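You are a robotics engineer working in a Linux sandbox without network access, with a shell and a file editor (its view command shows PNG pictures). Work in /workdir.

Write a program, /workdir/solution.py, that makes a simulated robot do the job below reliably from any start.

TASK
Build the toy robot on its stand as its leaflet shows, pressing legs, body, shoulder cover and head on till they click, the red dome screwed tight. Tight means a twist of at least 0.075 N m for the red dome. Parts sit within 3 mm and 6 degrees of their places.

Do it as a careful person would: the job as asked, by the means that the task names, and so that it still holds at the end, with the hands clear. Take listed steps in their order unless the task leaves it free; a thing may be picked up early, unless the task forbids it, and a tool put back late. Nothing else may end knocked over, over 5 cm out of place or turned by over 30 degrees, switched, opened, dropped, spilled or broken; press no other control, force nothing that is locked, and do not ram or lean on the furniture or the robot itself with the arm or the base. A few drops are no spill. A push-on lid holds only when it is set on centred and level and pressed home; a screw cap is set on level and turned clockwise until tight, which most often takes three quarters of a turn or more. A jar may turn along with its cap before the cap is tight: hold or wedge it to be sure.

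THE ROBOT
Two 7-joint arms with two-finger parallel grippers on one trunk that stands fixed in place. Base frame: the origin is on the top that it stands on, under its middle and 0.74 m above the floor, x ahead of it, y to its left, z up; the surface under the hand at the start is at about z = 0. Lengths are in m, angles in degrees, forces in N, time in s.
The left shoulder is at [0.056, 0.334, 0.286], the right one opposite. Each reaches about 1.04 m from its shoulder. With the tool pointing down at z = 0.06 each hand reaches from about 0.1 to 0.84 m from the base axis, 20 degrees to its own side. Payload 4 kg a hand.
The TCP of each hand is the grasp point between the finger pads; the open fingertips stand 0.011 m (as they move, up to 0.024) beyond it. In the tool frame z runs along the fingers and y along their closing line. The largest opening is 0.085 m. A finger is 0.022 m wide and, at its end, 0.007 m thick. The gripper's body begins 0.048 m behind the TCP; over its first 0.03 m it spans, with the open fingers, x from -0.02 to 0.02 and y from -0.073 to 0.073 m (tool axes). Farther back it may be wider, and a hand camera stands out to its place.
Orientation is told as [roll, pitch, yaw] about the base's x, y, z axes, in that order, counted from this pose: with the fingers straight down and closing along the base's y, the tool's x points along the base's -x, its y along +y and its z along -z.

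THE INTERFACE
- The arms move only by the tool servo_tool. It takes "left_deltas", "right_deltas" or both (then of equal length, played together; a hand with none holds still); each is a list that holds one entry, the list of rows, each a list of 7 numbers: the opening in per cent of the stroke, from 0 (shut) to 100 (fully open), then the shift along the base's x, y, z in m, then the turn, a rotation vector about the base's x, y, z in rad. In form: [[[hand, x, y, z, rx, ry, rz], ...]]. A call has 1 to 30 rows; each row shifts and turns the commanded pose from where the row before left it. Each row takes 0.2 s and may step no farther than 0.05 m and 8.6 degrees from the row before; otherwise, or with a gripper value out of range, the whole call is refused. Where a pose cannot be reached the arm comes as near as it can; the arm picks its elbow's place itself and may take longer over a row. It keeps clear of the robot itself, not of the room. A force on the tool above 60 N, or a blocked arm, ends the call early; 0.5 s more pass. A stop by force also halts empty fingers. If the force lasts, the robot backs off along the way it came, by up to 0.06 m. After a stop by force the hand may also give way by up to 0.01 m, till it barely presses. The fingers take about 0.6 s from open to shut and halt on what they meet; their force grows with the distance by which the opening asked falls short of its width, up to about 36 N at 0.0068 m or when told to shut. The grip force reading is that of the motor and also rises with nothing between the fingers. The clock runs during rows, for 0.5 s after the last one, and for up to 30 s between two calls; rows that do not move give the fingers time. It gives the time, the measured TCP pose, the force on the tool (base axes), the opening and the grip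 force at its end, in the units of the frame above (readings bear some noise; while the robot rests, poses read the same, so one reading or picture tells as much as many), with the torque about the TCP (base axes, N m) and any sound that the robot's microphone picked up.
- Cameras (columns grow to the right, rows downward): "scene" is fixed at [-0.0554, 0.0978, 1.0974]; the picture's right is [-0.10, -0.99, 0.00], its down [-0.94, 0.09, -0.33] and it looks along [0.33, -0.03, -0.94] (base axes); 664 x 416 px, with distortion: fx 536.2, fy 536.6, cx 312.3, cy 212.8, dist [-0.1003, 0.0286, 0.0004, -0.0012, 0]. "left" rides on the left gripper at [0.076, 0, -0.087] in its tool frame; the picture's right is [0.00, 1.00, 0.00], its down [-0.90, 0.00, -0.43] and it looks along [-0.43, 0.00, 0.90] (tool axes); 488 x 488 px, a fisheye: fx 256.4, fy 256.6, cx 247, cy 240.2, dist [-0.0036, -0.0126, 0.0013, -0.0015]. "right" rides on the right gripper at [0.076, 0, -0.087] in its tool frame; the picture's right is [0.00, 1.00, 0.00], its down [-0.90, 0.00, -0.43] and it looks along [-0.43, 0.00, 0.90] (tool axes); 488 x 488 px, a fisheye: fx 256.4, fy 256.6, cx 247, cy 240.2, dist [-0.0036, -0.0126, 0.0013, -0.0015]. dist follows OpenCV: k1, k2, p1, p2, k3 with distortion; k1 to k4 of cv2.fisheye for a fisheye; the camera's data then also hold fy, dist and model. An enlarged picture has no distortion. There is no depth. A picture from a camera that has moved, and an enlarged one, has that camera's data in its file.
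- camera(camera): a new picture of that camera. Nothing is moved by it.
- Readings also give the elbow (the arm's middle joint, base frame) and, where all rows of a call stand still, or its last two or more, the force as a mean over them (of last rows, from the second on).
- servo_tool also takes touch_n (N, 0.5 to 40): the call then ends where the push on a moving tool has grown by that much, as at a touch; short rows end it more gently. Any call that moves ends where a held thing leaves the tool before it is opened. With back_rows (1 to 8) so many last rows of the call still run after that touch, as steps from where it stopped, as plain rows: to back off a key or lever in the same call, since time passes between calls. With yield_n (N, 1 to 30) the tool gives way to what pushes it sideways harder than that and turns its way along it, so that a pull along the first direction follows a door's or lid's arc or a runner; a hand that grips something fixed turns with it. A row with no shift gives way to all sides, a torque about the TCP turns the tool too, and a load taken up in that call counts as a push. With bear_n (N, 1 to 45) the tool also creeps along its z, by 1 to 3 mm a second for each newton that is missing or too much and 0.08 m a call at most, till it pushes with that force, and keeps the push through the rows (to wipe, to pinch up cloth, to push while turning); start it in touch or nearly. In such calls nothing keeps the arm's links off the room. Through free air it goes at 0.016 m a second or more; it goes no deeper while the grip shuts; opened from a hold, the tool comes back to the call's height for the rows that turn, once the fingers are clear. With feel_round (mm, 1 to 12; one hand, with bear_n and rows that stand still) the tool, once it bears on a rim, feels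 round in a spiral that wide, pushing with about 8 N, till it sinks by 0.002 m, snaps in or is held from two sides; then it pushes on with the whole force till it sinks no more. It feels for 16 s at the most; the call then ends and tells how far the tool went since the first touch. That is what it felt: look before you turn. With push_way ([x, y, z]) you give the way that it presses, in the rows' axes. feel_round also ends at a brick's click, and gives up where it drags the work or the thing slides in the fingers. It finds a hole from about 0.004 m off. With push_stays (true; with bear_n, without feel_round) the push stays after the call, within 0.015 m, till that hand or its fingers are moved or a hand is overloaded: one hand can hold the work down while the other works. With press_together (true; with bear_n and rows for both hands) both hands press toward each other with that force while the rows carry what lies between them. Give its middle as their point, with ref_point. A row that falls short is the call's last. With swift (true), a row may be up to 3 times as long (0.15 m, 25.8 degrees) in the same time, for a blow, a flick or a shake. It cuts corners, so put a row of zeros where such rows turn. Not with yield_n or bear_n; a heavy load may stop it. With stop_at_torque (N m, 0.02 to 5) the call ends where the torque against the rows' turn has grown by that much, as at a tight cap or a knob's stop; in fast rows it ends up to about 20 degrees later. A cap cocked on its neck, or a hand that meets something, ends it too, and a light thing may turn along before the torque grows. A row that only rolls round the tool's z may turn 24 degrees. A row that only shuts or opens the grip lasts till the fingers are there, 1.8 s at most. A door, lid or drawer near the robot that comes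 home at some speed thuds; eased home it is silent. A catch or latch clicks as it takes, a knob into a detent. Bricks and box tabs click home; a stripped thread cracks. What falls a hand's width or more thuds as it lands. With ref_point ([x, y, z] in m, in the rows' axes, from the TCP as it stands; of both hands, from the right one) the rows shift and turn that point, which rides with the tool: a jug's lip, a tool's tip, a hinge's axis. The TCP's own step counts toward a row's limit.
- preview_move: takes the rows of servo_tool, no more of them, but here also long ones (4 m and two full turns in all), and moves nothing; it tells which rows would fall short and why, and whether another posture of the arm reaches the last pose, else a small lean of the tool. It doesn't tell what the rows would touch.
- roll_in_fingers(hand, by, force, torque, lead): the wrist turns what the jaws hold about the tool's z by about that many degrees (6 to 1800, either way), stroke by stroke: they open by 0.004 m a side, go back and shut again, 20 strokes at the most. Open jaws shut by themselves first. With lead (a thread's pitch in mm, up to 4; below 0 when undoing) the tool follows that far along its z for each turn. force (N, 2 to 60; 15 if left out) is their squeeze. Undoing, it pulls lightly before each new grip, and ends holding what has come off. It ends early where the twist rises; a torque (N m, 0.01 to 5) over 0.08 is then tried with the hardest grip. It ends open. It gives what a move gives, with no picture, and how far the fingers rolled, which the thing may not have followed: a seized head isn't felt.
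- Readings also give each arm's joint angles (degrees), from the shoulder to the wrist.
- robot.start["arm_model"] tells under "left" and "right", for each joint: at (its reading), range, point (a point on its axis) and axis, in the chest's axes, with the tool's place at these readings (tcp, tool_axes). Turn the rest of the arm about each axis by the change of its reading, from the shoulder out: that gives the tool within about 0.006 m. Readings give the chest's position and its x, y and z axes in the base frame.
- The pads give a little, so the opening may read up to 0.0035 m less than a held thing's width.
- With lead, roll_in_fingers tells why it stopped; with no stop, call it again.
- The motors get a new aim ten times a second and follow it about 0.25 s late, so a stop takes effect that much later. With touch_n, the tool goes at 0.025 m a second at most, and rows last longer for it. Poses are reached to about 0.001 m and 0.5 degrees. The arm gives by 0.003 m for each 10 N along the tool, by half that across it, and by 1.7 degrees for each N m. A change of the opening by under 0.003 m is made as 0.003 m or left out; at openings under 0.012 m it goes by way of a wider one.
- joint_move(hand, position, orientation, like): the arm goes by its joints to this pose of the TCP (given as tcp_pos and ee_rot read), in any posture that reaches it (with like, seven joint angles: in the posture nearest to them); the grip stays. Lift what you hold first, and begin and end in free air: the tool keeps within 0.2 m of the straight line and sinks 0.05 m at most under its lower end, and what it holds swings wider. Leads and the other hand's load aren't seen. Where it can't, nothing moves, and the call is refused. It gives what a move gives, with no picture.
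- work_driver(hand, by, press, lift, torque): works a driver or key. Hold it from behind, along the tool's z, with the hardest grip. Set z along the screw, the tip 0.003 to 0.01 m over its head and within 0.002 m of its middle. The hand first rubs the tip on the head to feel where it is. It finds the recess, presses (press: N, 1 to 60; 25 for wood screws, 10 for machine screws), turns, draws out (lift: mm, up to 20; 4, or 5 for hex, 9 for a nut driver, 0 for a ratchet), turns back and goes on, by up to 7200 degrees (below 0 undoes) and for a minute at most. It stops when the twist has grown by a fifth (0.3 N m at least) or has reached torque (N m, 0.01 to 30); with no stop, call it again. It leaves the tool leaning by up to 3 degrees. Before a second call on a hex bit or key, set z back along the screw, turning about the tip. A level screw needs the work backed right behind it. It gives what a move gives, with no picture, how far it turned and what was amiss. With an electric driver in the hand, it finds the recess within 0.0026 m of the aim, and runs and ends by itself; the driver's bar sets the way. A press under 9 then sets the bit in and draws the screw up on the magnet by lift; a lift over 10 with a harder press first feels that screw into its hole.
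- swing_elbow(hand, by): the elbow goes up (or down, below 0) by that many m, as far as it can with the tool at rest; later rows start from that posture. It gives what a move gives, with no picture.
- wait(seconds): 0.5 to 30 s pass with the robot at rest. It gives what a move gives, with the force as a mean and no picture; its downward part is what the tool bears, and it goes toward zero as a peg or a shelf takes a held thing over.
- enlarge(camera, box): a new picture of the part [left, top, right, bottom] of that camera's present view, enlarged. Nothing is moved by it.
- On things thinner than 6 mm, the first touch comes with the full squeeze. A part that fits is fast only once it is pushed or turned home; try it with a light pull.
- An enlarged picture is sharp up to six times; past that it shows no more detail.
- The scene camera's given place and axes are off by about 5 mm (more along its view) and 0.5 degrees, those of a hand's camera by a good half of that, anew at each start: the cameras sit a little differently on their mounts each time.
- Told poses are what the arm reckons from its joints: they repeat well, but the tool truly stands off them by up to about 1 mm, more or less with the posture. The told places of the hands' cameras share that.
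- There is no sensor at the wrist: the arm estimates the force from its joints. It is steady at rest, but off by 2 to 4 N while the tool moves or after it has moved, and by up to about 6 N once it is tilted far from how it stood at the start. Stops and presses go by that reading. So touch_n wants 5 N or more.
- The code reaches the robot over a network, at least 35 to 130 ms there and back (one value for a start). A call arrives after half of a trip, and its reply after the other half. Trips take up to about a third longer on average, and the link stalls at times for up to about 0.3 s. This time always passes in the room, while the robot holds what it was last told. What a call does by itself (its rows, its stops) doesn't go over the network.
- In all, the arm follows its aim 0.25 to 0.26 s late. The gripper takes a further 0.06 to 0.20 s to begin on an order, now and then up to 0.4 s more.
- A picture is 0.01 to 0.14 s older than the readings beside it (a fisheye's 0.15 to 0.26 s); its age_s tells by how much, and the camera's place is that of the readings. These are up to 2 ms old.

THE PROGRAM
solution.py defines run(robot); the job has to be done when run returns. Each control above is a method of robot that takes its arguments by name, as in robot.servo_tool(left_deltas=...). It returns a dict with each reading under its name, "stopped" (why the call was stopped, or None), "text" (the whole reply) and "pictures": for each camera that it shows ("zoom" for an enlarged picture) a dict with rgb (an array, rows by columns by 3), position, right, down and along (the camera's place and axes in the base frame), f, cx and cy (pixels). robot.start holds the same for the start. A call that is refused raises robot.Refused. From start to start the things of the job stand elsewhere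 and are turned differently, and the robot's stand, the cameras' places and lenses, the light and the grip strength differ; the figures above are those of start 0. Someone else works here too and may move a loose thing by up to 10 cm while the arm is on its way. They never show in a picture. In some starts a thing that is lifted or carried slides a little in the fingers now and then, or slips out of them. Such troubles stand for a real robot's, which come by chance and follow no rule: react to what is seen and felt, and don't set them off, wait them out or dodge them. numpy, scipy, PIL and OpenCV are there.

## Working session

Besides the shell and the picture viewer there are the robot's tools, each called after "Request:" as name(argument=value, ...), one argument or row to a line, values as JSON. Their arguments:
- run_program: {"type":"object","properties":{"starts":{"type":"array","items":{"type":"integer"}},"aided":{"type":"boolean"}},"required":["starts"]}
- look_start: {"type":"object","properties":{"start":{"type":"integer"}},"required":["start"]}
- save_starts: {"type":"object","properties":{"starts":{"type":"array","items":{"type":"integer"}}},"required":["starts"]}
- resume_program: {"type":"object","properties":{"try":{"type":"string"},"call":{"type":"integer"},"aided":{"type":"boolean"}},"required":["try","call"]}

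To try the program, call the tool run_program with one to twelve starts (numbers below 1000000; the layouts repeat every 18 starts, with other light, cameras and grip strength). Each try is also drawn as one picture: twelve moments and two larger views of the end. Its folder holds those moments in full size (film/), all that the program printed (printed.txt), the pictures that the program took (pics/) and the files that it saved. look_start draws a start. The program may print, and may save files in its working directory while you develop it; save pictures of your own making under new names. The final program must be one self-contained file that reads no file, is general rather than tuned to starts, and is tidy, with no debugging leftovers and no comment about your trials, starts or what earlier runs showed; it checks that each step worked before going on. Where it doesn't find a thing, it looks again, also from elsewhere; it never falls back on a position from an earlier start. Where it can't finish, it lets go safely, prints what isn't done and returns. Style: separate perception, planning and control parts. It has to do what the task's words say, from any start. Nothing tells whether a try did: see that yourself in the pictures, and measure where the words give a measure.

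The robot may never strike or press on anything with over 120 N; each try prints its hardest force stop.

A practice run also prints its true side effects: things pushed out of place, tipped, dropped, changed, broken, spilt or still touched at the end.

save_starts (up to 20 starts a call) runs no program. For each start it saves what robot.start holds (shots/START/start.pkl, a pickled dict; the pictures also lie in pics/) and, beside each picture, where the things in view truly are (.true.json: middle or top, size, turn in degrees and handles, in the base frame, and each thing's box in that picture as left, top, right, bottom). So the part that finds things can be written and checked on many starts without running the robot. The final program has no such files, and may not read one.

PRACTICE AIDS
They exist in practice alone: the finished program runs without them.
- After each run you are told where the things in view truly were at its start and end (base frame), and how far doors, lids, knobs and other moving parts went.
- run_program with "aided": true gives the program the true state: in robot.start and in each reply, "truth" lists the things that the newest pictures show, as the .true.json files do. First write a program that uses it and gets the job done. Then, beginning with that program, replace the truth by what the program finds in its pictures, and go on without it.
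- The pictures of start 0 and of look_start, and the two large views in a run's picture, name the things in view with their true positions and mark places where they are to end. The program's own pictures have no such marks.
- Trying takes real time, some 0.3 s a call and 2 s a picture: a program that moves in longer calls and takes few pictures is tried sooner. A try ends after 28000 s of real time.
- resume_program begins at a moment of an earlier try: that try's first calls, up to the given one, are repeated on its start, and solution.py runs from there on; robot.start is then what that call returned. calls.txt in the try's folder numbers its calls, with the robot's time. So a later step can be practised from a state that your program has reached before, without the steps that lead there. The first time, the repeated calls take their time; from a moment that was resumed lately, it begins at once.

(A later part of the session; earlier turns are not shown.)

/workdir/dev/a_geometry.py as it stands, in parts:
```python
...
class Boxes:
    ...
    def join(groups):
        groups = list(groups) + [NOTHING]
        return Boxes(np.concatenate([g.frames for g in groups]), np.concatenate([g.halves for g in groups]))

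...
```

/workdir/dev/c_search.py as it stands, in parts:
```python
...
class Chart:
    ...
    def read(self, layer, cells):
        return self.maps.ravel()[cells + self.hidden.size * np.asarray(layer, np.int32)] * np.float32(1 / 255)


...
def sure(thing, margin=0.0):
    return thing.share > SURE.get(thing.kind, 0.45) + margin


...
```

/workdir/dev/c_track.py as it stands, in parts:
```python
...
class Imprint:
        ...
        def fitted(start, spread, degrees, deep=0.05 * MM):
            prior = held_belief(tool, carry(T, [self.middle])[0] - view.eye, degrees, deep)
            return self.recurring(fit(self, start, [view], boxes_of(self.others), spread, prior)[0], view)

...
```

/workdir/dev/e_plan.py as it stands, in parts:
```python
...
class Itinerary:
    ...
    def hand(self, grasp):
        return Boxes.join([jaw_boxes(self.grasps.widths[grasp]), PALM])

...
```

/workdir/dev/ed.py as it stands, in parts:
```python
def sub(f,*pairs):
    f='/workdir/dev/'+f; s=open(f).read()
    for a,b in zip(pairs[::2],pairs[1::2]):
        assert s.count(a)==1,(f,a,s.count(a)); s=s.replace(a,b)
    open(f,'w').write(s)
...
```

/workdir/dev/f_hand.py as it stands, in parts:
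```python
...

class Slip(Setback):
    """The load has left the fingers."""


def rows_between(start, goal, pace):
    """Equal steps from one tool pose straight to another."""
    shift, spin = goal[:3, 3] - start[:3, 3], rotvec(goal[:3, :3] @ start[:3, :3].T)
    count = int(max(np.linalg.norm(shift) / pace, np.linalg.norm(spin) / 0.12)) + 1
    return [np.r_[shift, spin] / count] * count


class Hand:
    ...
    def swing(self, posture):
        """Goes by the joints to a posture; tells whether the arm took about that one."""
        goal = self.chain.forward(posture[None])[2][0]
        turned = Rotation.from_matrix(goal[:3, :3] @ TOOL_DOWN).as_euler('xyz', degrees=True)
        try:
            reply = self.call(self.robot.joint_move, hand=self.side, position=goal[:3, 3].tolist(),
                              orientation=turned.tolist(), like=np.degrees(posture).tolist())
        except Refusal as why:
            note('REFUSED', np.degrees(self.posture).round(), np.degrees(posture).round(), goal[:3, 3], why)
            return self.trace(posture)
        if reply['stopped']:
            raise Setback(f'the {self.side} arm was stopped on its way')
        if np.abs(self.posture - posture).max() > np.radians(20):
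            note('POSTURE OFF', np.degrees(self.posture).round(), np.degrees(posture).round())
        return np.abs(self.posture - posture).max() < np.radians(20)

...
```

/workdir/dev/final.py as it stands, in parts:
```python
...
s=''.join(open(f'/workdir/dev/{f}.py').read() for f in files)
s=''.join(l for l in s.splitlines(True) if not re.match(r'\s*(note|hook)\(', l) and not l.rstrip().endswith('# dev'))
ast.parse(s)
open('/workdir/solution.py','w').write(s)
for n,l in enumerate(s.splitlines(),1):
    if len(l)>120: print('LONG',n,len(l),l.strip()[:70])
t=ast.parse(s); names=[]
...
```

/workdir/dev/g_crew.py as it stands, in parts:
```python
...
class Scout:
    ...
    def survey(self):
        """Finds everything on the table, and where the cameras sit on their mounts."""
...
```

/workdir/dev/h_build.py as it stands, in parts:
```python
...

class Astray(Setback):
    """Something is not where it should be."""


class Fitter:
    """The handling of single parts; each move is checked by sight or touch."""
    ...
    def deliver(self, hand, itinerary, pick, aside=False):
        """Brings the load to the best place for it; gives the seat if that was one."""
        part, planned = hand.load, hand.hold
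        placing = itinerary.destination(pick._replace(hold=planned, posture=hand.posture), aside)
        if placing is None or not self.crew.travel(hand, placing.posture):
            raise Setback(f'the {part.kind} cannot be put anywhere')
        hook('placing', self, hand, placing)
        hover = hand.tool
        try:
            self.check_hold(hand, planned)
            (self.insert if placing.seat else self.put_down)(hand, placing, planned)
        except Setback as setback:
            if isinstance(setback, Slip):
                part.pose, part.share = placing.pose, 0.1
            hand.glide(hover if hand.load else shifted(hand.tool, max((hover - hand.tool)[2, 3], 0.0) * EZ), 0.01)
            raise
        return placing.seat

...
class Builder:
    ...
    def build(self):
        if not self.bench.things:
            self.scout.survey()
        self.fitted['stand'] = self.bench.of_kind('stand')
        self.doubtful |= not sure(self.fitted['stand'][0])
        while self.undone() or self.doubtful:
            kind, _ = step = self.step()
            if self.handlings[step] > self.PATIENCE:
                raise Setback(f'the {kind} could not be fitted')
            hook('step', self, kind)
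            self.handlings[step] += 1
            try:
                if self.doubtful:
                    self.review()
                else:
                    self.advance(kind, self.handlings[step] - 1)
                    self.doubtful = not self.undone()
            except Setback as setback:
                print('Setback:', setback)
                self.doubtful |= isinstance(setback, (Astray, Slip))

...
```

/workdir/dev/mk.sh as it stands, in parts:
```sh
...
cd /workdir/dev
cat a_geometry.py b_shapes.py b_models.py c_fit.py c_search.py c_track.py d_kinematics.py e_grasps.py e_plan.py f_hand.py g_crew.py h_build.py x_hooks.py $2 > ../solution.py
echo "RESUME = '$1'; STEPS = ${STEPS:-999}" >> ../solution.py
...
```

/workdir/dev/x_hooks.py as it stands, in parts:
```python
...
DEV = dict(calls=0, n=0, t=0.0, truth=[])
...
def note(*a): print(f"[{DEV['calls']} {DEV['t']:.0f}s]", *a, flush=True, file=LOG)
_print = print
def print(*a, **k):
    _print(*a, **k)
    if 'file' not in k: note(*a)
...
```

```bash
cd /workdir/dev; cat g_crew.py; cat x_hooks.py; cat ed.py
```

```text
class Crew:
    """Moves the two arms clear of everything; one is parked while the other works."""

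    def __init__(self, robot, bench):
        readings = dict(robot.start)
        self.bench, self.hands = bench, {side: Hand(robot, side, readings) for side in PARKING}
        chains = {side: hand.chain for side, hand in self.hands.items()}
        self.arms, self.active = {side: Arm(side, chains) for side in chains}, None

    def other(self, hand):
        return next(other for other in self.hands.values() if other is not hand)

    def obstacles(self, hand):
        other = self.other(hand)
        return Boxes.join([self.bench.obstacles(hand.load), other.chain.boxes(other.posture)])

    def engage(self, side):
        """The hand of this side, once the other one is out of its way."""
        hand = self.hands[side]
        if self.active != side:
            self.park(self.other(hand))
            self.active = side
        return hand

    def park(self, hand):
        if not self.travel(hand, PARKING[hand.side]):
            raise Setback(f'the {hand.side} arm finds no way out')

    def reach(self, hand, tool):
        """Brings the tool to a pose in free air, in an easy posture; tells whether there was a way."""
        obstacles = self.obstacles(hand)
        _, postures, awkward = hand.chain.postures(tool[None])
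        costs = 2 * awkward + 0.3 * np.abs(postures - hand.posture).max(1)
        usable = hand.chain.room(postures, obstacles, hand.boxes) > 0.015
        return any(self.travel(hand, q) for q in postures[usable][np.argsort(costs[usable])][:3])

    def travel(self, hand, posture):
        """Goes to a posture by the joints; tells whether there was a way."""
        for attempt in range(4):
            if np.abs(hand.posture - posture).max() < 0.005:
                return True
            router = Router(hand.chain, self.obstacles(hand), hand.boxes, [hand.posture, posture], attempt)
            way = router.route(roundabout=attempt > 1)
            legs = zip([hand.posture] + way, way) if way else ()
            if way and all(map(hand.swing, [q for a, b in legs for q in router.pieces(a, b)])):
                return True
        return False

    def can_glide(self, hand, goal):
        """Whether the straight way to a tool pose is within reach and well clear."""
        way = hand.chain.follow(hand.posture, shifted(goal, np.linspace(0.8, 0, 5)[:, None] * (hand.tool - goal)[:3, 3]))
        if way is None:
            return False
        gaps = hand.chain.room(way, self.obstacles(hand), hand.boxes)
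        return gaps.min() > min(gaps[0] - 0.001, 0.012)


NEARBY = MM * np.array(list(itertools.product(range(-105, 106, 35), range(-105, 106, 35), (0, 40))))


def edges_shown(things, focus, tool, blockers):
    """How many edge points of the things near the focus the camera sees from a tool pose."""
    eye = carry(tool, [CAMERA_PLACE])[0]
    points = np.concatenate([carry(thing.pose, thing.shape.silhouette(carry(inverse(thing.pose), [eye])[0])[1])
                             for thing in things])
    local = (points - eye) @ tool[:3, :3] @ CAMERA_AXES
    points = points[(np.abs(points - focus).max(1) < 0.05) & (np.abs(local[:, :2]).max(1) < 0.75 * local[:, 2])]
    return (~blockers.hide(points, eye)).sum() if len(points) else 0


class Scout:
    """Takes the pictures from which the bench is kept up to date."""

    ROWS = {'right': ((0.0, 0.22, (0.05, -0.15, -0.35)), (180.0, 0.42, (-0.42, -0.22, -0.02))),
            'left': ((0.0, 0.22, (0.85, 0.65, 0.45, 0.25)), (180.0, 0.42, (0.15, 0.35, 0.55, 0.75, 0.92)))}

    def __init__(self, crew):
        self.crew, self.bench, self.random = crew, crew.bench, np.random.default_rng(1)

    def overhead(self, side, x, y, yaw, lean=7.0):
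        """A list with a wide view from high above this spot, or an empty one if it is out of reach."""
        hand = self.crew.engage(side)
        for ahead, spin in itertools.product((0.0, 0.04, -0.04), (0, 25, -25)):
            R = turn(EZ, yaw + spin) @ turn(EY, lean) @ TOOL_DOWN
            if self.crew.reach(hand, pose(R, (x + ahead, y, 0.36) - R @ CAMERA_PLACE)):
                hand.rest()
                return [hand.photograph((0, -0.33), 0.66, 2)]
        return []

    def sweep(self, low=-1.0, high=1.0, shift=0.0, lean=7.0):
        """Wide views of the table between two values of y; leaning more, they show its front and back."""
        return [view for side, rows in self.ROWS.items() for yaw, x, ys in rows for y in ys if low < y < high
                for view in self.overhead(side, x + shift / 3, y + shift, yaw, lean)]

    def survey(self):
        """Finds everything on the table, and where the cameras sit on their mounts."""
        bench, views = self.bench, self.sweep()
        for hand in self.crew.hands.values():
            hand.mount.cast = colour_cast([view for view in views if view.mount is hand.mount])
        for attempt in range(4):
            views += self.sweep(shift=0.08) if attempt == 2 else []
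            things = find_boards(views, self.random)
            if len(things) == 2:
                low, high = np.sort([board.middle for board in things], 0)
                things += seek('stand', views, low - 0.2 * EX, high + 0.2 * EX, things, self.random)
            if len(things) == 3 and things[2].share > 0.3:
                break
        else:
            raise Setback('the stand and the boards were not found')
        calibrate(things, views, np.geomspace(0.002, 0.0004, 4))
        bench.things, stand = things, things[2]
        bench.low, bench.high = np.array([0.02, low[1] - 0.24]), np.array([0.53, high[1] + 0.24])
        for kind, count in COUNTS.items():
            bench.things += seek(kind, views, bench.low, bench.high, bench.things, self.random, count)
        bench.clutter = find_cloths(views, bench.low, bench.high, bench.things)
        self.find_leaflet(stand.middle[1])
        close = self.views_of(stand, heading(stand.pose[:3, 1]))
        stand.become(reconsider(stand, close, bench.others(stand)))
        other = self.crew.other(self.crew.hands[self.crew.active])
        sample_part = min(bench.of_kind('hip') + bench.of_kind('cover') + bench.of_kind('head') + [stand],
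                          key=lambda thing: np.linalg.norm(thing.middle[:2] - other.chain.shoulder[:2] - (0.3, 0)))
        close += self.views_of(sample_part, 0.0, [other.side])
        calibrate([thing for thing in bench.things if sure(thing) or thing.kind in FURNISHINGS], views + close,
                  np.geomspace(0.0015, 0.0004, 4))
        hook('survey', self, views, close)

    def find_leaflet(self, y):
        """Looks ahead for the leaflet, which leans behind the work."""
        hand, views = self.crew.engage('left'), []
        for x, aside in ((0.26, 0.12), (0.26, -0.08)):
            R = turn(EY, -22.0) @ TOOL_DOWN
            if any(self.crew.reach(hand, pose(R, (x + ahead, y + aside, 0.36) - R @ CAMERA_PLACE)) for ahead in (0, 0.04)):
                hand.rest()
                views.append(hand.photograph((0, -0.2), 0.75, 2))
        rest, yaw, spread = FURNISHINGS['leaflet']
        spots = self.random.uniform((0.42, y - 0.15, 0), (0.56, y + 0.25, 0), (40000, 3))
        T = pose(turn(EZ, yaw + self.random.uniform(-spread, spread, len(spots))), spots) @ rest
        self.bench.things += best_fits('leaflet', T, views, self.bench.things, self.random, 1, 60)
        hook('leaflet', self, views)

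    def views_of(self, thing, bearing, sides=None):
        """Close views of a thing from this bearing and from the opposite one, by the hand that is best placed."""
        crew, obstacles, views = self.crew, self.bench.obstacles(thing), []
        distance = max(0.17, 1.05 * thing.shape.size)

        def viewpoint(side, turned):
            return crew.arms[side].viewpoint(thing, bearing + turned, distance, Boxes.join([obstacles, thing.boxes]),
                                             obstacles, crew.hands[side].posture)

        costs = {side: [viewpoint(side, turned)[0] for turned in (0, 180)] for side in sides or crew.hands}
        side = min(costs, key=lambda side: np.minimum(costs[side], 9).sum() + 2.0 * (side != crew.active))
        hand = crew.engage(side)
        hand.set_opening(STROKE)
        for turned in 180 * np.argsort(costs[side]):
            posture = viewpoint(side, turned)[1]
            if posture is not None and crew.travel(hand, posture):
                views.append(hand.look_at(thing.middle + 1.1 * (thing.hull - thing.middle)))
        return views

    def side_views(self, hand, things, focus):
        """Two views of the things round a focus, from near the hand's place and with the tool turned as it is."""
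        tool, others = hand.tool, boxes_of(self.bench.others(hand.load, *things)).grown(-0.6 * MM)
        goals, mask = shifted(tool, NEARBY), Boxes.join([hand.mask, hand.cargo])
        eyes = carry(goals, [CAMERA_PLACE])[:, 0]
        counts = [edges_shown(things, focus, goal, Boxes.join([mask.at(goal), others])) for goal in goals]
        worth, sights = np.sqrt(counts) / (1 + 3 * np.linalg.norm(NEARBY, axis=1)), unit(focus - eyes)
        pairs = np.triu(np.outer(worth, worth) * np.minimum(np.linalg.norm(sights[:, None] - sights, axis=2), 0.55))
        reachable = functools.cache(lambda k: self.crew.can_glide(hand, goals[k]))
        ranked = zip(*np.unravel_index(np.argsort(-pairs, axis=None), pairs.shape))
        corners = np.concatenate([thing.hull for thing in things])
        corners, views = np.clip(corners, focus - 0.045, focus + 0.045), []
        for k in next((pair for pair in ranked if all(map(reachable, pair))), ()):
            hand.glide(goals[k])
            views.append(hand.past_load(hand.look_at(corners)))
            hand.glide(tool)
        return views

    def examine(self, thing, riders=()):
        """Makes sure how a thing lies, and looks for it if it is not there; tells whether it was found."""
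        others, last = self.bench.others(thing, *riders), thing.pose
        for attempt in range(int(not thing.share), 4):
            if attempt and not self.search(thing, others, attempt - 1):
                continue
            axis = thing.pose[:3, 2 if abs(thing.pose[2, 1]) > 0.7 else 1]
            views = self.views_of(thing, heading(axis) + 30 * (attempt % 2))
            found = reconsider(thing, views, others) if views else Thing(thing.kind, thing.pose, 0.0)
            if views and not sure(found, 0.12 * (thing.kind in COUNTS)):
                found = nearby(found, views, others, self.random)
            hook('examine', self, thing, found, views)
            thing.become(found)
            if sure(thing):
                return True
        thing.become(Thing(thing.kind, last, 0.0))
        return False

    def follow_board(self, board):
        """Finds a board again that has been moved; the parts on it are taken to have gone along."""
        plate, back = plates_of([board]).grown(0.1 * EZ), inverse(board.pose)
        riders = [part for part in self.bench.things if part.kind in COUNTS and plate.clearance(part.middle[None]) < 0]
        board.share = 0.1
        self.examine(board, riders)
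        for part in riders:
            part.pose = board.pose @ back @ part.pose

    def search(self, thing, others, effort):
        """Looks for a thing round where it was, or with more effort all over the table; tells if it may have seen it."""
        bench, (x, y, _), margin = self.bench, thing.middle, np.array([0.03 + 0.1 * (effort > 1), 0.05 + 0.1 * effort])
        low, high = bench.low - margin, bench.high + margin
        if effort == 0:
            side = 'left' if y > 0 else 'right'
            views = self.overhead(side, max(x - 0.08, 0.15), y, 0) + self.overhead(side, min(x + 0.1, 0.44), y, 180)
            low, high = np.maximum((x - 0.17, y - 0.17), low), np.minimum((x + 0.17, y + 0.17), high)
        else:
            views = self.sweep(low[1], high[1], self.random.uniform(-0.07, 0.07), 30.0 if effort > 1 else 7.0)
        others = [other for other in others if other.kind in FURNISHINGS or sure(other)]
        for found in seek(thing.kind, views, low, high, others, self.random) if views else []:
            hook('search', self, thing, found, views)
            if found.share > 0.15:
                thing.become(found)
                bench.low[1], bench.high[1] = min(bench.low[1], found.middle[1]), max(bench.high[1], found.middle[1])
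                return True
        return False


# ---- development only
import resource, pickle, time, os, traceback
np.set_printoptions(precision=2, suppress=True, linewidth=200)
cv2.setNumThreads(1)
DEV = dict(calls=0, n=0, t=0.0, truth=[])
LOG = open('log.txt', 'w')
def note(*a): print(f"[{DEV['calls']} {DEV['t']:.0f}s]", *a, flush=True, file=LOG)
_print = print
def print(*a, **k):
    _print(*a, **k)
    if 'file' not in k: note(*a)
_call = Hand.call
def counted(self, control, **a):
    def spy(**a):
        r = control(**a); DEV['calls'] += 1; DEV['t'] = r.get('t', DEV['t'])
        if r.get('truth'): DEV['truth'] = r['truth']
        if r.get('heard'): note('SOUND', r.get('heard'))
        if r.get('stopped') and ('touch_n' not in a or 'as much as was asked' not in r['stopped']): note('STOPPED', r['stopped'], r[self.side + '_width'])
        return r
    return _call(self, spy, **a)
Hand.call = counted
def raw(v): return dict(rgb=cv2.imencode('.png', v.rgb)[1], told=v.told, f=v.f, centre=v.centre, offset=v.mount.offset, cast=v.mount.cast, sag=v.sag, hand=(v.hand.frames, v.hand.halves))
def snap(tag, views, things, others=()):
    DEV['n'] += 1
    pickle.dump(dict(views=[raw(v) for v in views], things=[(t.kind, t.pose) for t in things], others=[(t.kind, t.pose) for t in others], truth=DEV['truth']), open(f"v{DEV['n']:03d}_{tag}.pkl", 'wb'))
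    return DEV['n']
def delta(a, b, axes=np.eye(3)):
    s = step_between(a.pose, b.pose, a.middle); return f'{s[:3] @ axes * 1000} {np.degrees(s[3:] @ axes)} share {b.share:.2f}'
def offtruth(t):
    c = [x for x in DEV['truth'] if t.kind in x['name']]
    if not c: return ''
    x = min(c, key=lambda x: np.linalg.norm(t.middle - x['centre'])); return f" truth-est {(np.array(x['centre']) - t.middle) * 1000} tilt {x['tilt']} yaw {x['yaw']}"
def hook(what, s, *a):
    b = s.bench
    if what == 'survey':
        note('survey', snap('survey', a[0] + a[1], b.things), ' '.join(f'{t.kind[:4]}:{t.share * 100:.0f}' for t in b.things), *[np.r_[h.mount.offset[:3, 3] * 1000, np.degrees(rotvec(h.mount.offset[:3, :3]))] for h in s.crew.hands.values()])
    elif what == 'leaflet':
        note('leaflet', snap('leaflet', a[0], b.of_kind('leaflet')), [(t.pose[:3, 3].round(3), t.share) for t in b.of_kind('leaflet')])
    elif what == 'step':
        DEV['steps'] = DEV.get('steps', 0) + 1
        if DEV['steps'] > STEPS: raise Setback('enough')
        pickle.dump(dict(things=[(t.kind, t.pose, t.share) for t in b.things], cloths=(b.clutter.frames, b.clutter.halves), low=b.low, high=b.high, active=s.crew.active, n=DEV['n'], calls=DEV['calls'], doubtful=s.doubtful,
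                         fitted={k: [b.things.index(t) for t in v] for k, v in s.fitted.items()}, hands={k: (h.mount.offset, h.mount.cast, h.opening, h.lens) for k, h in s.crew.hands.items()}), open(f"state_{DEV['calls']}.pkl", 'wb'))
    elif what in ('examine', 'take', 'host', 'seated', 'search', 'again'):
        part, found, views = a[:3]
        extra = f" {a[3].arm.side} tilt {slant(-(a[3].pose @ a[3].hold)[:3, 2]):.0f} w {a[4] * 1000:.0f}" if what == 'take' else ''
        note(what, part.kind, snap(what, views, [found], b.others(part, *[h.load for h in s.crew.hands.values()])), len(views), delta(part, found) + offtruth(found) + extra)
    elif what == 'hold':
        hand, found, view = a
        note(what, found.kind, snap(what, [view], [found], b.others(hand.load)), delta(hand.load, found, hand.tool[:3, :3]) + offtruth(found))
    elif what == 'end':
        if not DEV['truth']: return
        h = s.crew.hands['left']; seen = list(DEV['truth']); h.call(h.robot.camera, camera='scene')
        seen = DEV['truth'] + [x for x in seen if not any(x['name'] == y['name'] and np.linalg.norm(np.subtract(x['centre'], y['centre'])) < 0.01 for y in DEV['truth'])]
        st = [x for x in seen if 'stand' in x['name']]
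        if not st: return
        S = pose(turn(EZ, st[0]['yaw']), np.r_[st[0]['centre'][:2], 0]); nom = {'stand': [S]}; out = []
        for k, j in LEAFLET.items():
            nom[k] = [T @ p for T in nom[j.host] for p in j.places]
            if k == 'hip': nom[k] = [pose(S[:3, :3], np.mean([T[:3, 3] for T in nom[k]], 0))]
            for x in seen:
                if k in x['name']:
                    e = min(((np.array(x['centre']) - carry(T, [SHAPES[k].middle])[0]) @ S[:3, :3] * 1000 for T in nom[k]), key=np.linalg.norm)
                    out.append(f"{k}({e[0]:.0f},{e[1]:.0f},{e[2]:.0f} t{x['tilt']}" + (f" y{(x['yaw'] - st[0]['yaw'] + 45) % 90 - 45:.0f})" if SHAPES[k].turns else ')'))
        print('END', f'cpu {time.process_time():.0f}', *out)
    elif what == 'placing':
        note(what, 'table' if a[1].seat is None else a[1].seat.joint.host, a[1].pose[:3, 3] * 1000, f'drop {a[1].drop * 1000:.0f} tilt {slant(-a[0].tool[:3, 2]):.0f}')
_init = Builder.__init__
def resumed(self, robot):
    if not RESUME: return _init(self, robot)
    s = pickle.load(open(RESUME, 'rb'))
    robot.start.setdefault('arm_model', pickle.load(open('/workdir/shots/0/start.pkl', 'rb'))['arm_model'])
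    robot.start['pictures'] = {k: v[3] for k, v in s['hands'].items()}
    _init(self, robot); b = self.bench
    b.things = [Thing(*x) for x in s['things']]; b.clutter = Boxes(*s['cloths']); b.low, b.high = s['low'], s['high']
    self.crew.active, DEV['n'], DEV['calls'] = s['active'], s['n'], s['calls']
    self.doubtful = s.get('doubtful', True)
    self.fitted = {k: [b.things[i] for i in v] for k, v in s['fitted'].items()}
    for k in LEAFLET:
        for t in self.fitted[k]: t.fast = LEAFLET[k].fastens
    for k, h in self.crew.hands.items(): h.mount.offset, h.mount.cast, h.opening = s['hands'][k][:3]; h.mount.doubt = 0.0005
Builder.__init__ = resumed
def sub(f,*pairs):
    f='/workdir/dev/'+f; s=open(f).read()
    for a,b in zip(pairs[::2],pairs[1::2]):
        assert s.count(a)==1,(f,a,s.count(a)); s=s.replace(a,b)
    open(f,'w').write(s)
def between(f,a,b,new):
    f='/workdir/dev/'+f; s=open(f).read(); i=s.index(a); j=s.index(b,i) if b else len(s); open(f,'w').write(s[:i]+new+s[j:])
```

```bash
cd /workdir/dev; cp -r /workdir/dev /workdir/dev_bak_1115 2>/dev/null; grep -n "SURE" *.py | head; grep -n "note(\|hook(" a_geometry.py b_*.py c_*.py d_*.py e_*.py; cat > /tmp/e1.py <<'EOF'
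exec(open('ed.py').read())
sub('f_hand.py',
"""        except Refusal as why:
            note('REFUSED', np.degrees(self.posture).round(), np.degrees(posture).round(), goal[:3, 3], why)
""","""        except Refusal:
            note('REFUSED', np.degrees(self.posture).round(), np.degrees(posture).round(), goal[:3, 3])
""",
"""        if np.abs(self.posture - posture).max() > np.radians(20):
            note('POSTURE OFF'""","""        if np.abs(self.posture - posture).max() > np.radians(20):  # dev
            note('POSTURE OFF'""",
'''class Slip(Setback):
    """The load has left the fingers."""
''','''class Slip(Setback):
    """The load has left the fingers."""


class Astray(Setback):
    """Something is not where it should be."""


TROUBLES = (Setback, ValueError, IndexError, ArithmeticError)
''')
sub('h_build.py','''class Astray(Setback):
    """Something is not where it should be."""


''','',
"""        if not self.bench.things:
            self.scout.survey()
""","""        self.scout.survey()
""",
"self.doubtful |= not sure(self.fitted['stand'][0])","self.doubtful = not sure(self.fitted['stand'][0])",
"""            except Setback as setback:
                print('Setback:', setback)
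                self.doubtful |=""","""            except TROUBLES as setback:
                print('Setback:', setback)
                self.doubtful |=""",
"""            except Setback as setback:
                print('Setback:', setback)
        if hand.load:""","""            except TROUBLES as setback:
                print('Setback:', setback)
        if hand.load:""",
"""        except Setback as setback:
            if isinstance(setback, Slip):""","""        except TROUBLES as setback:
            if isinstance(setback, Slip):""",
"""        except Setback as setback:
            print('Given up:', setback)""","""        except TROUBLES as setback:
            print('Given up:', setback)""")
sub('x_hooks.py',"        DEV['steps'] = DEV.get('steps', 0) + 1\n","        DEV['steps'] = DEV.get('steps', 0) + 1\n        if 'doubt' in DEV: s.doubtful = DEV.pop('doubt')\n",
"    self.doubtful = s.get('doubtful', True)\n","    DEV['doubt'] = s.get('doubtful', True); self.scout.survey = lambda: None\n",
"    if 'file' not in k: note(*a)\n","    if 'file' not in k: note(*a)\n    if len(a) > 1 and isinstance(a[1], Exception) and not isinstance(a[1], Setback): _print(''.join(traceback.format_exception(a[1])))\n")
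EOF
python3 /tmp/e1.py; python3 final.py
```

```text
c_search.py:8:SURE = {'battery': 0.38, 'antenna': 0.33, 'dome': 0.35, 'toy': 0.33, 'post board': 0.33, 'slot board': 0.33}
c_search.py:253:    return thing.share > SURE.get(thing.kind, 0.45) + margin
c_track.py:89:        note('follow', len(self), round(near.share, 2), np.round([option.share for option in far], 2))
LONG 1737 124 costs += penalty(PALM.at(tools).gap(Boxes.join([self.partner, self.cha
LONG 1757 122 + slant(-VIEWING[:, None, :, 2]) / 50 + np.where((np.abs(x) < 0.3) & (
LONG 1772 122 if hand.at(np.concatenate(ways)).gap(Boxes.join([obstacles, self.partn
LONG 1797 130 costs[free] += np.where(hand_costs(shifted(tools[free], rise * EZ), wi
LONG 1965 121 costs = hand_costs(berth.poses @ hold, grasps.widths[grasp], self.obst
LONG 2022 122 gains = np.linalg.norm(spots, axis=1).min(initial=1) - np.linalg.norm(
LONG 2304 121 way = hand.chain.follow(hand.posture, shifted(goal, np.linspace(0.8, 0
LONG 2384 123 if any(self.crew.reach(hand, pose(R, (x + ahead, y + aside, 0.36) - R 
LONG 2456 121 """Looks for a thing round where it was, or with more effort all over 
LONG 2845 121 pick = Itinerary(self.bench, self.arms, head, seats, DEAD_END).pick(he
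ONCE ['rays', '__getitem__', 'PAD_HALF_WIDTH', '_eye']
2882 lines
```

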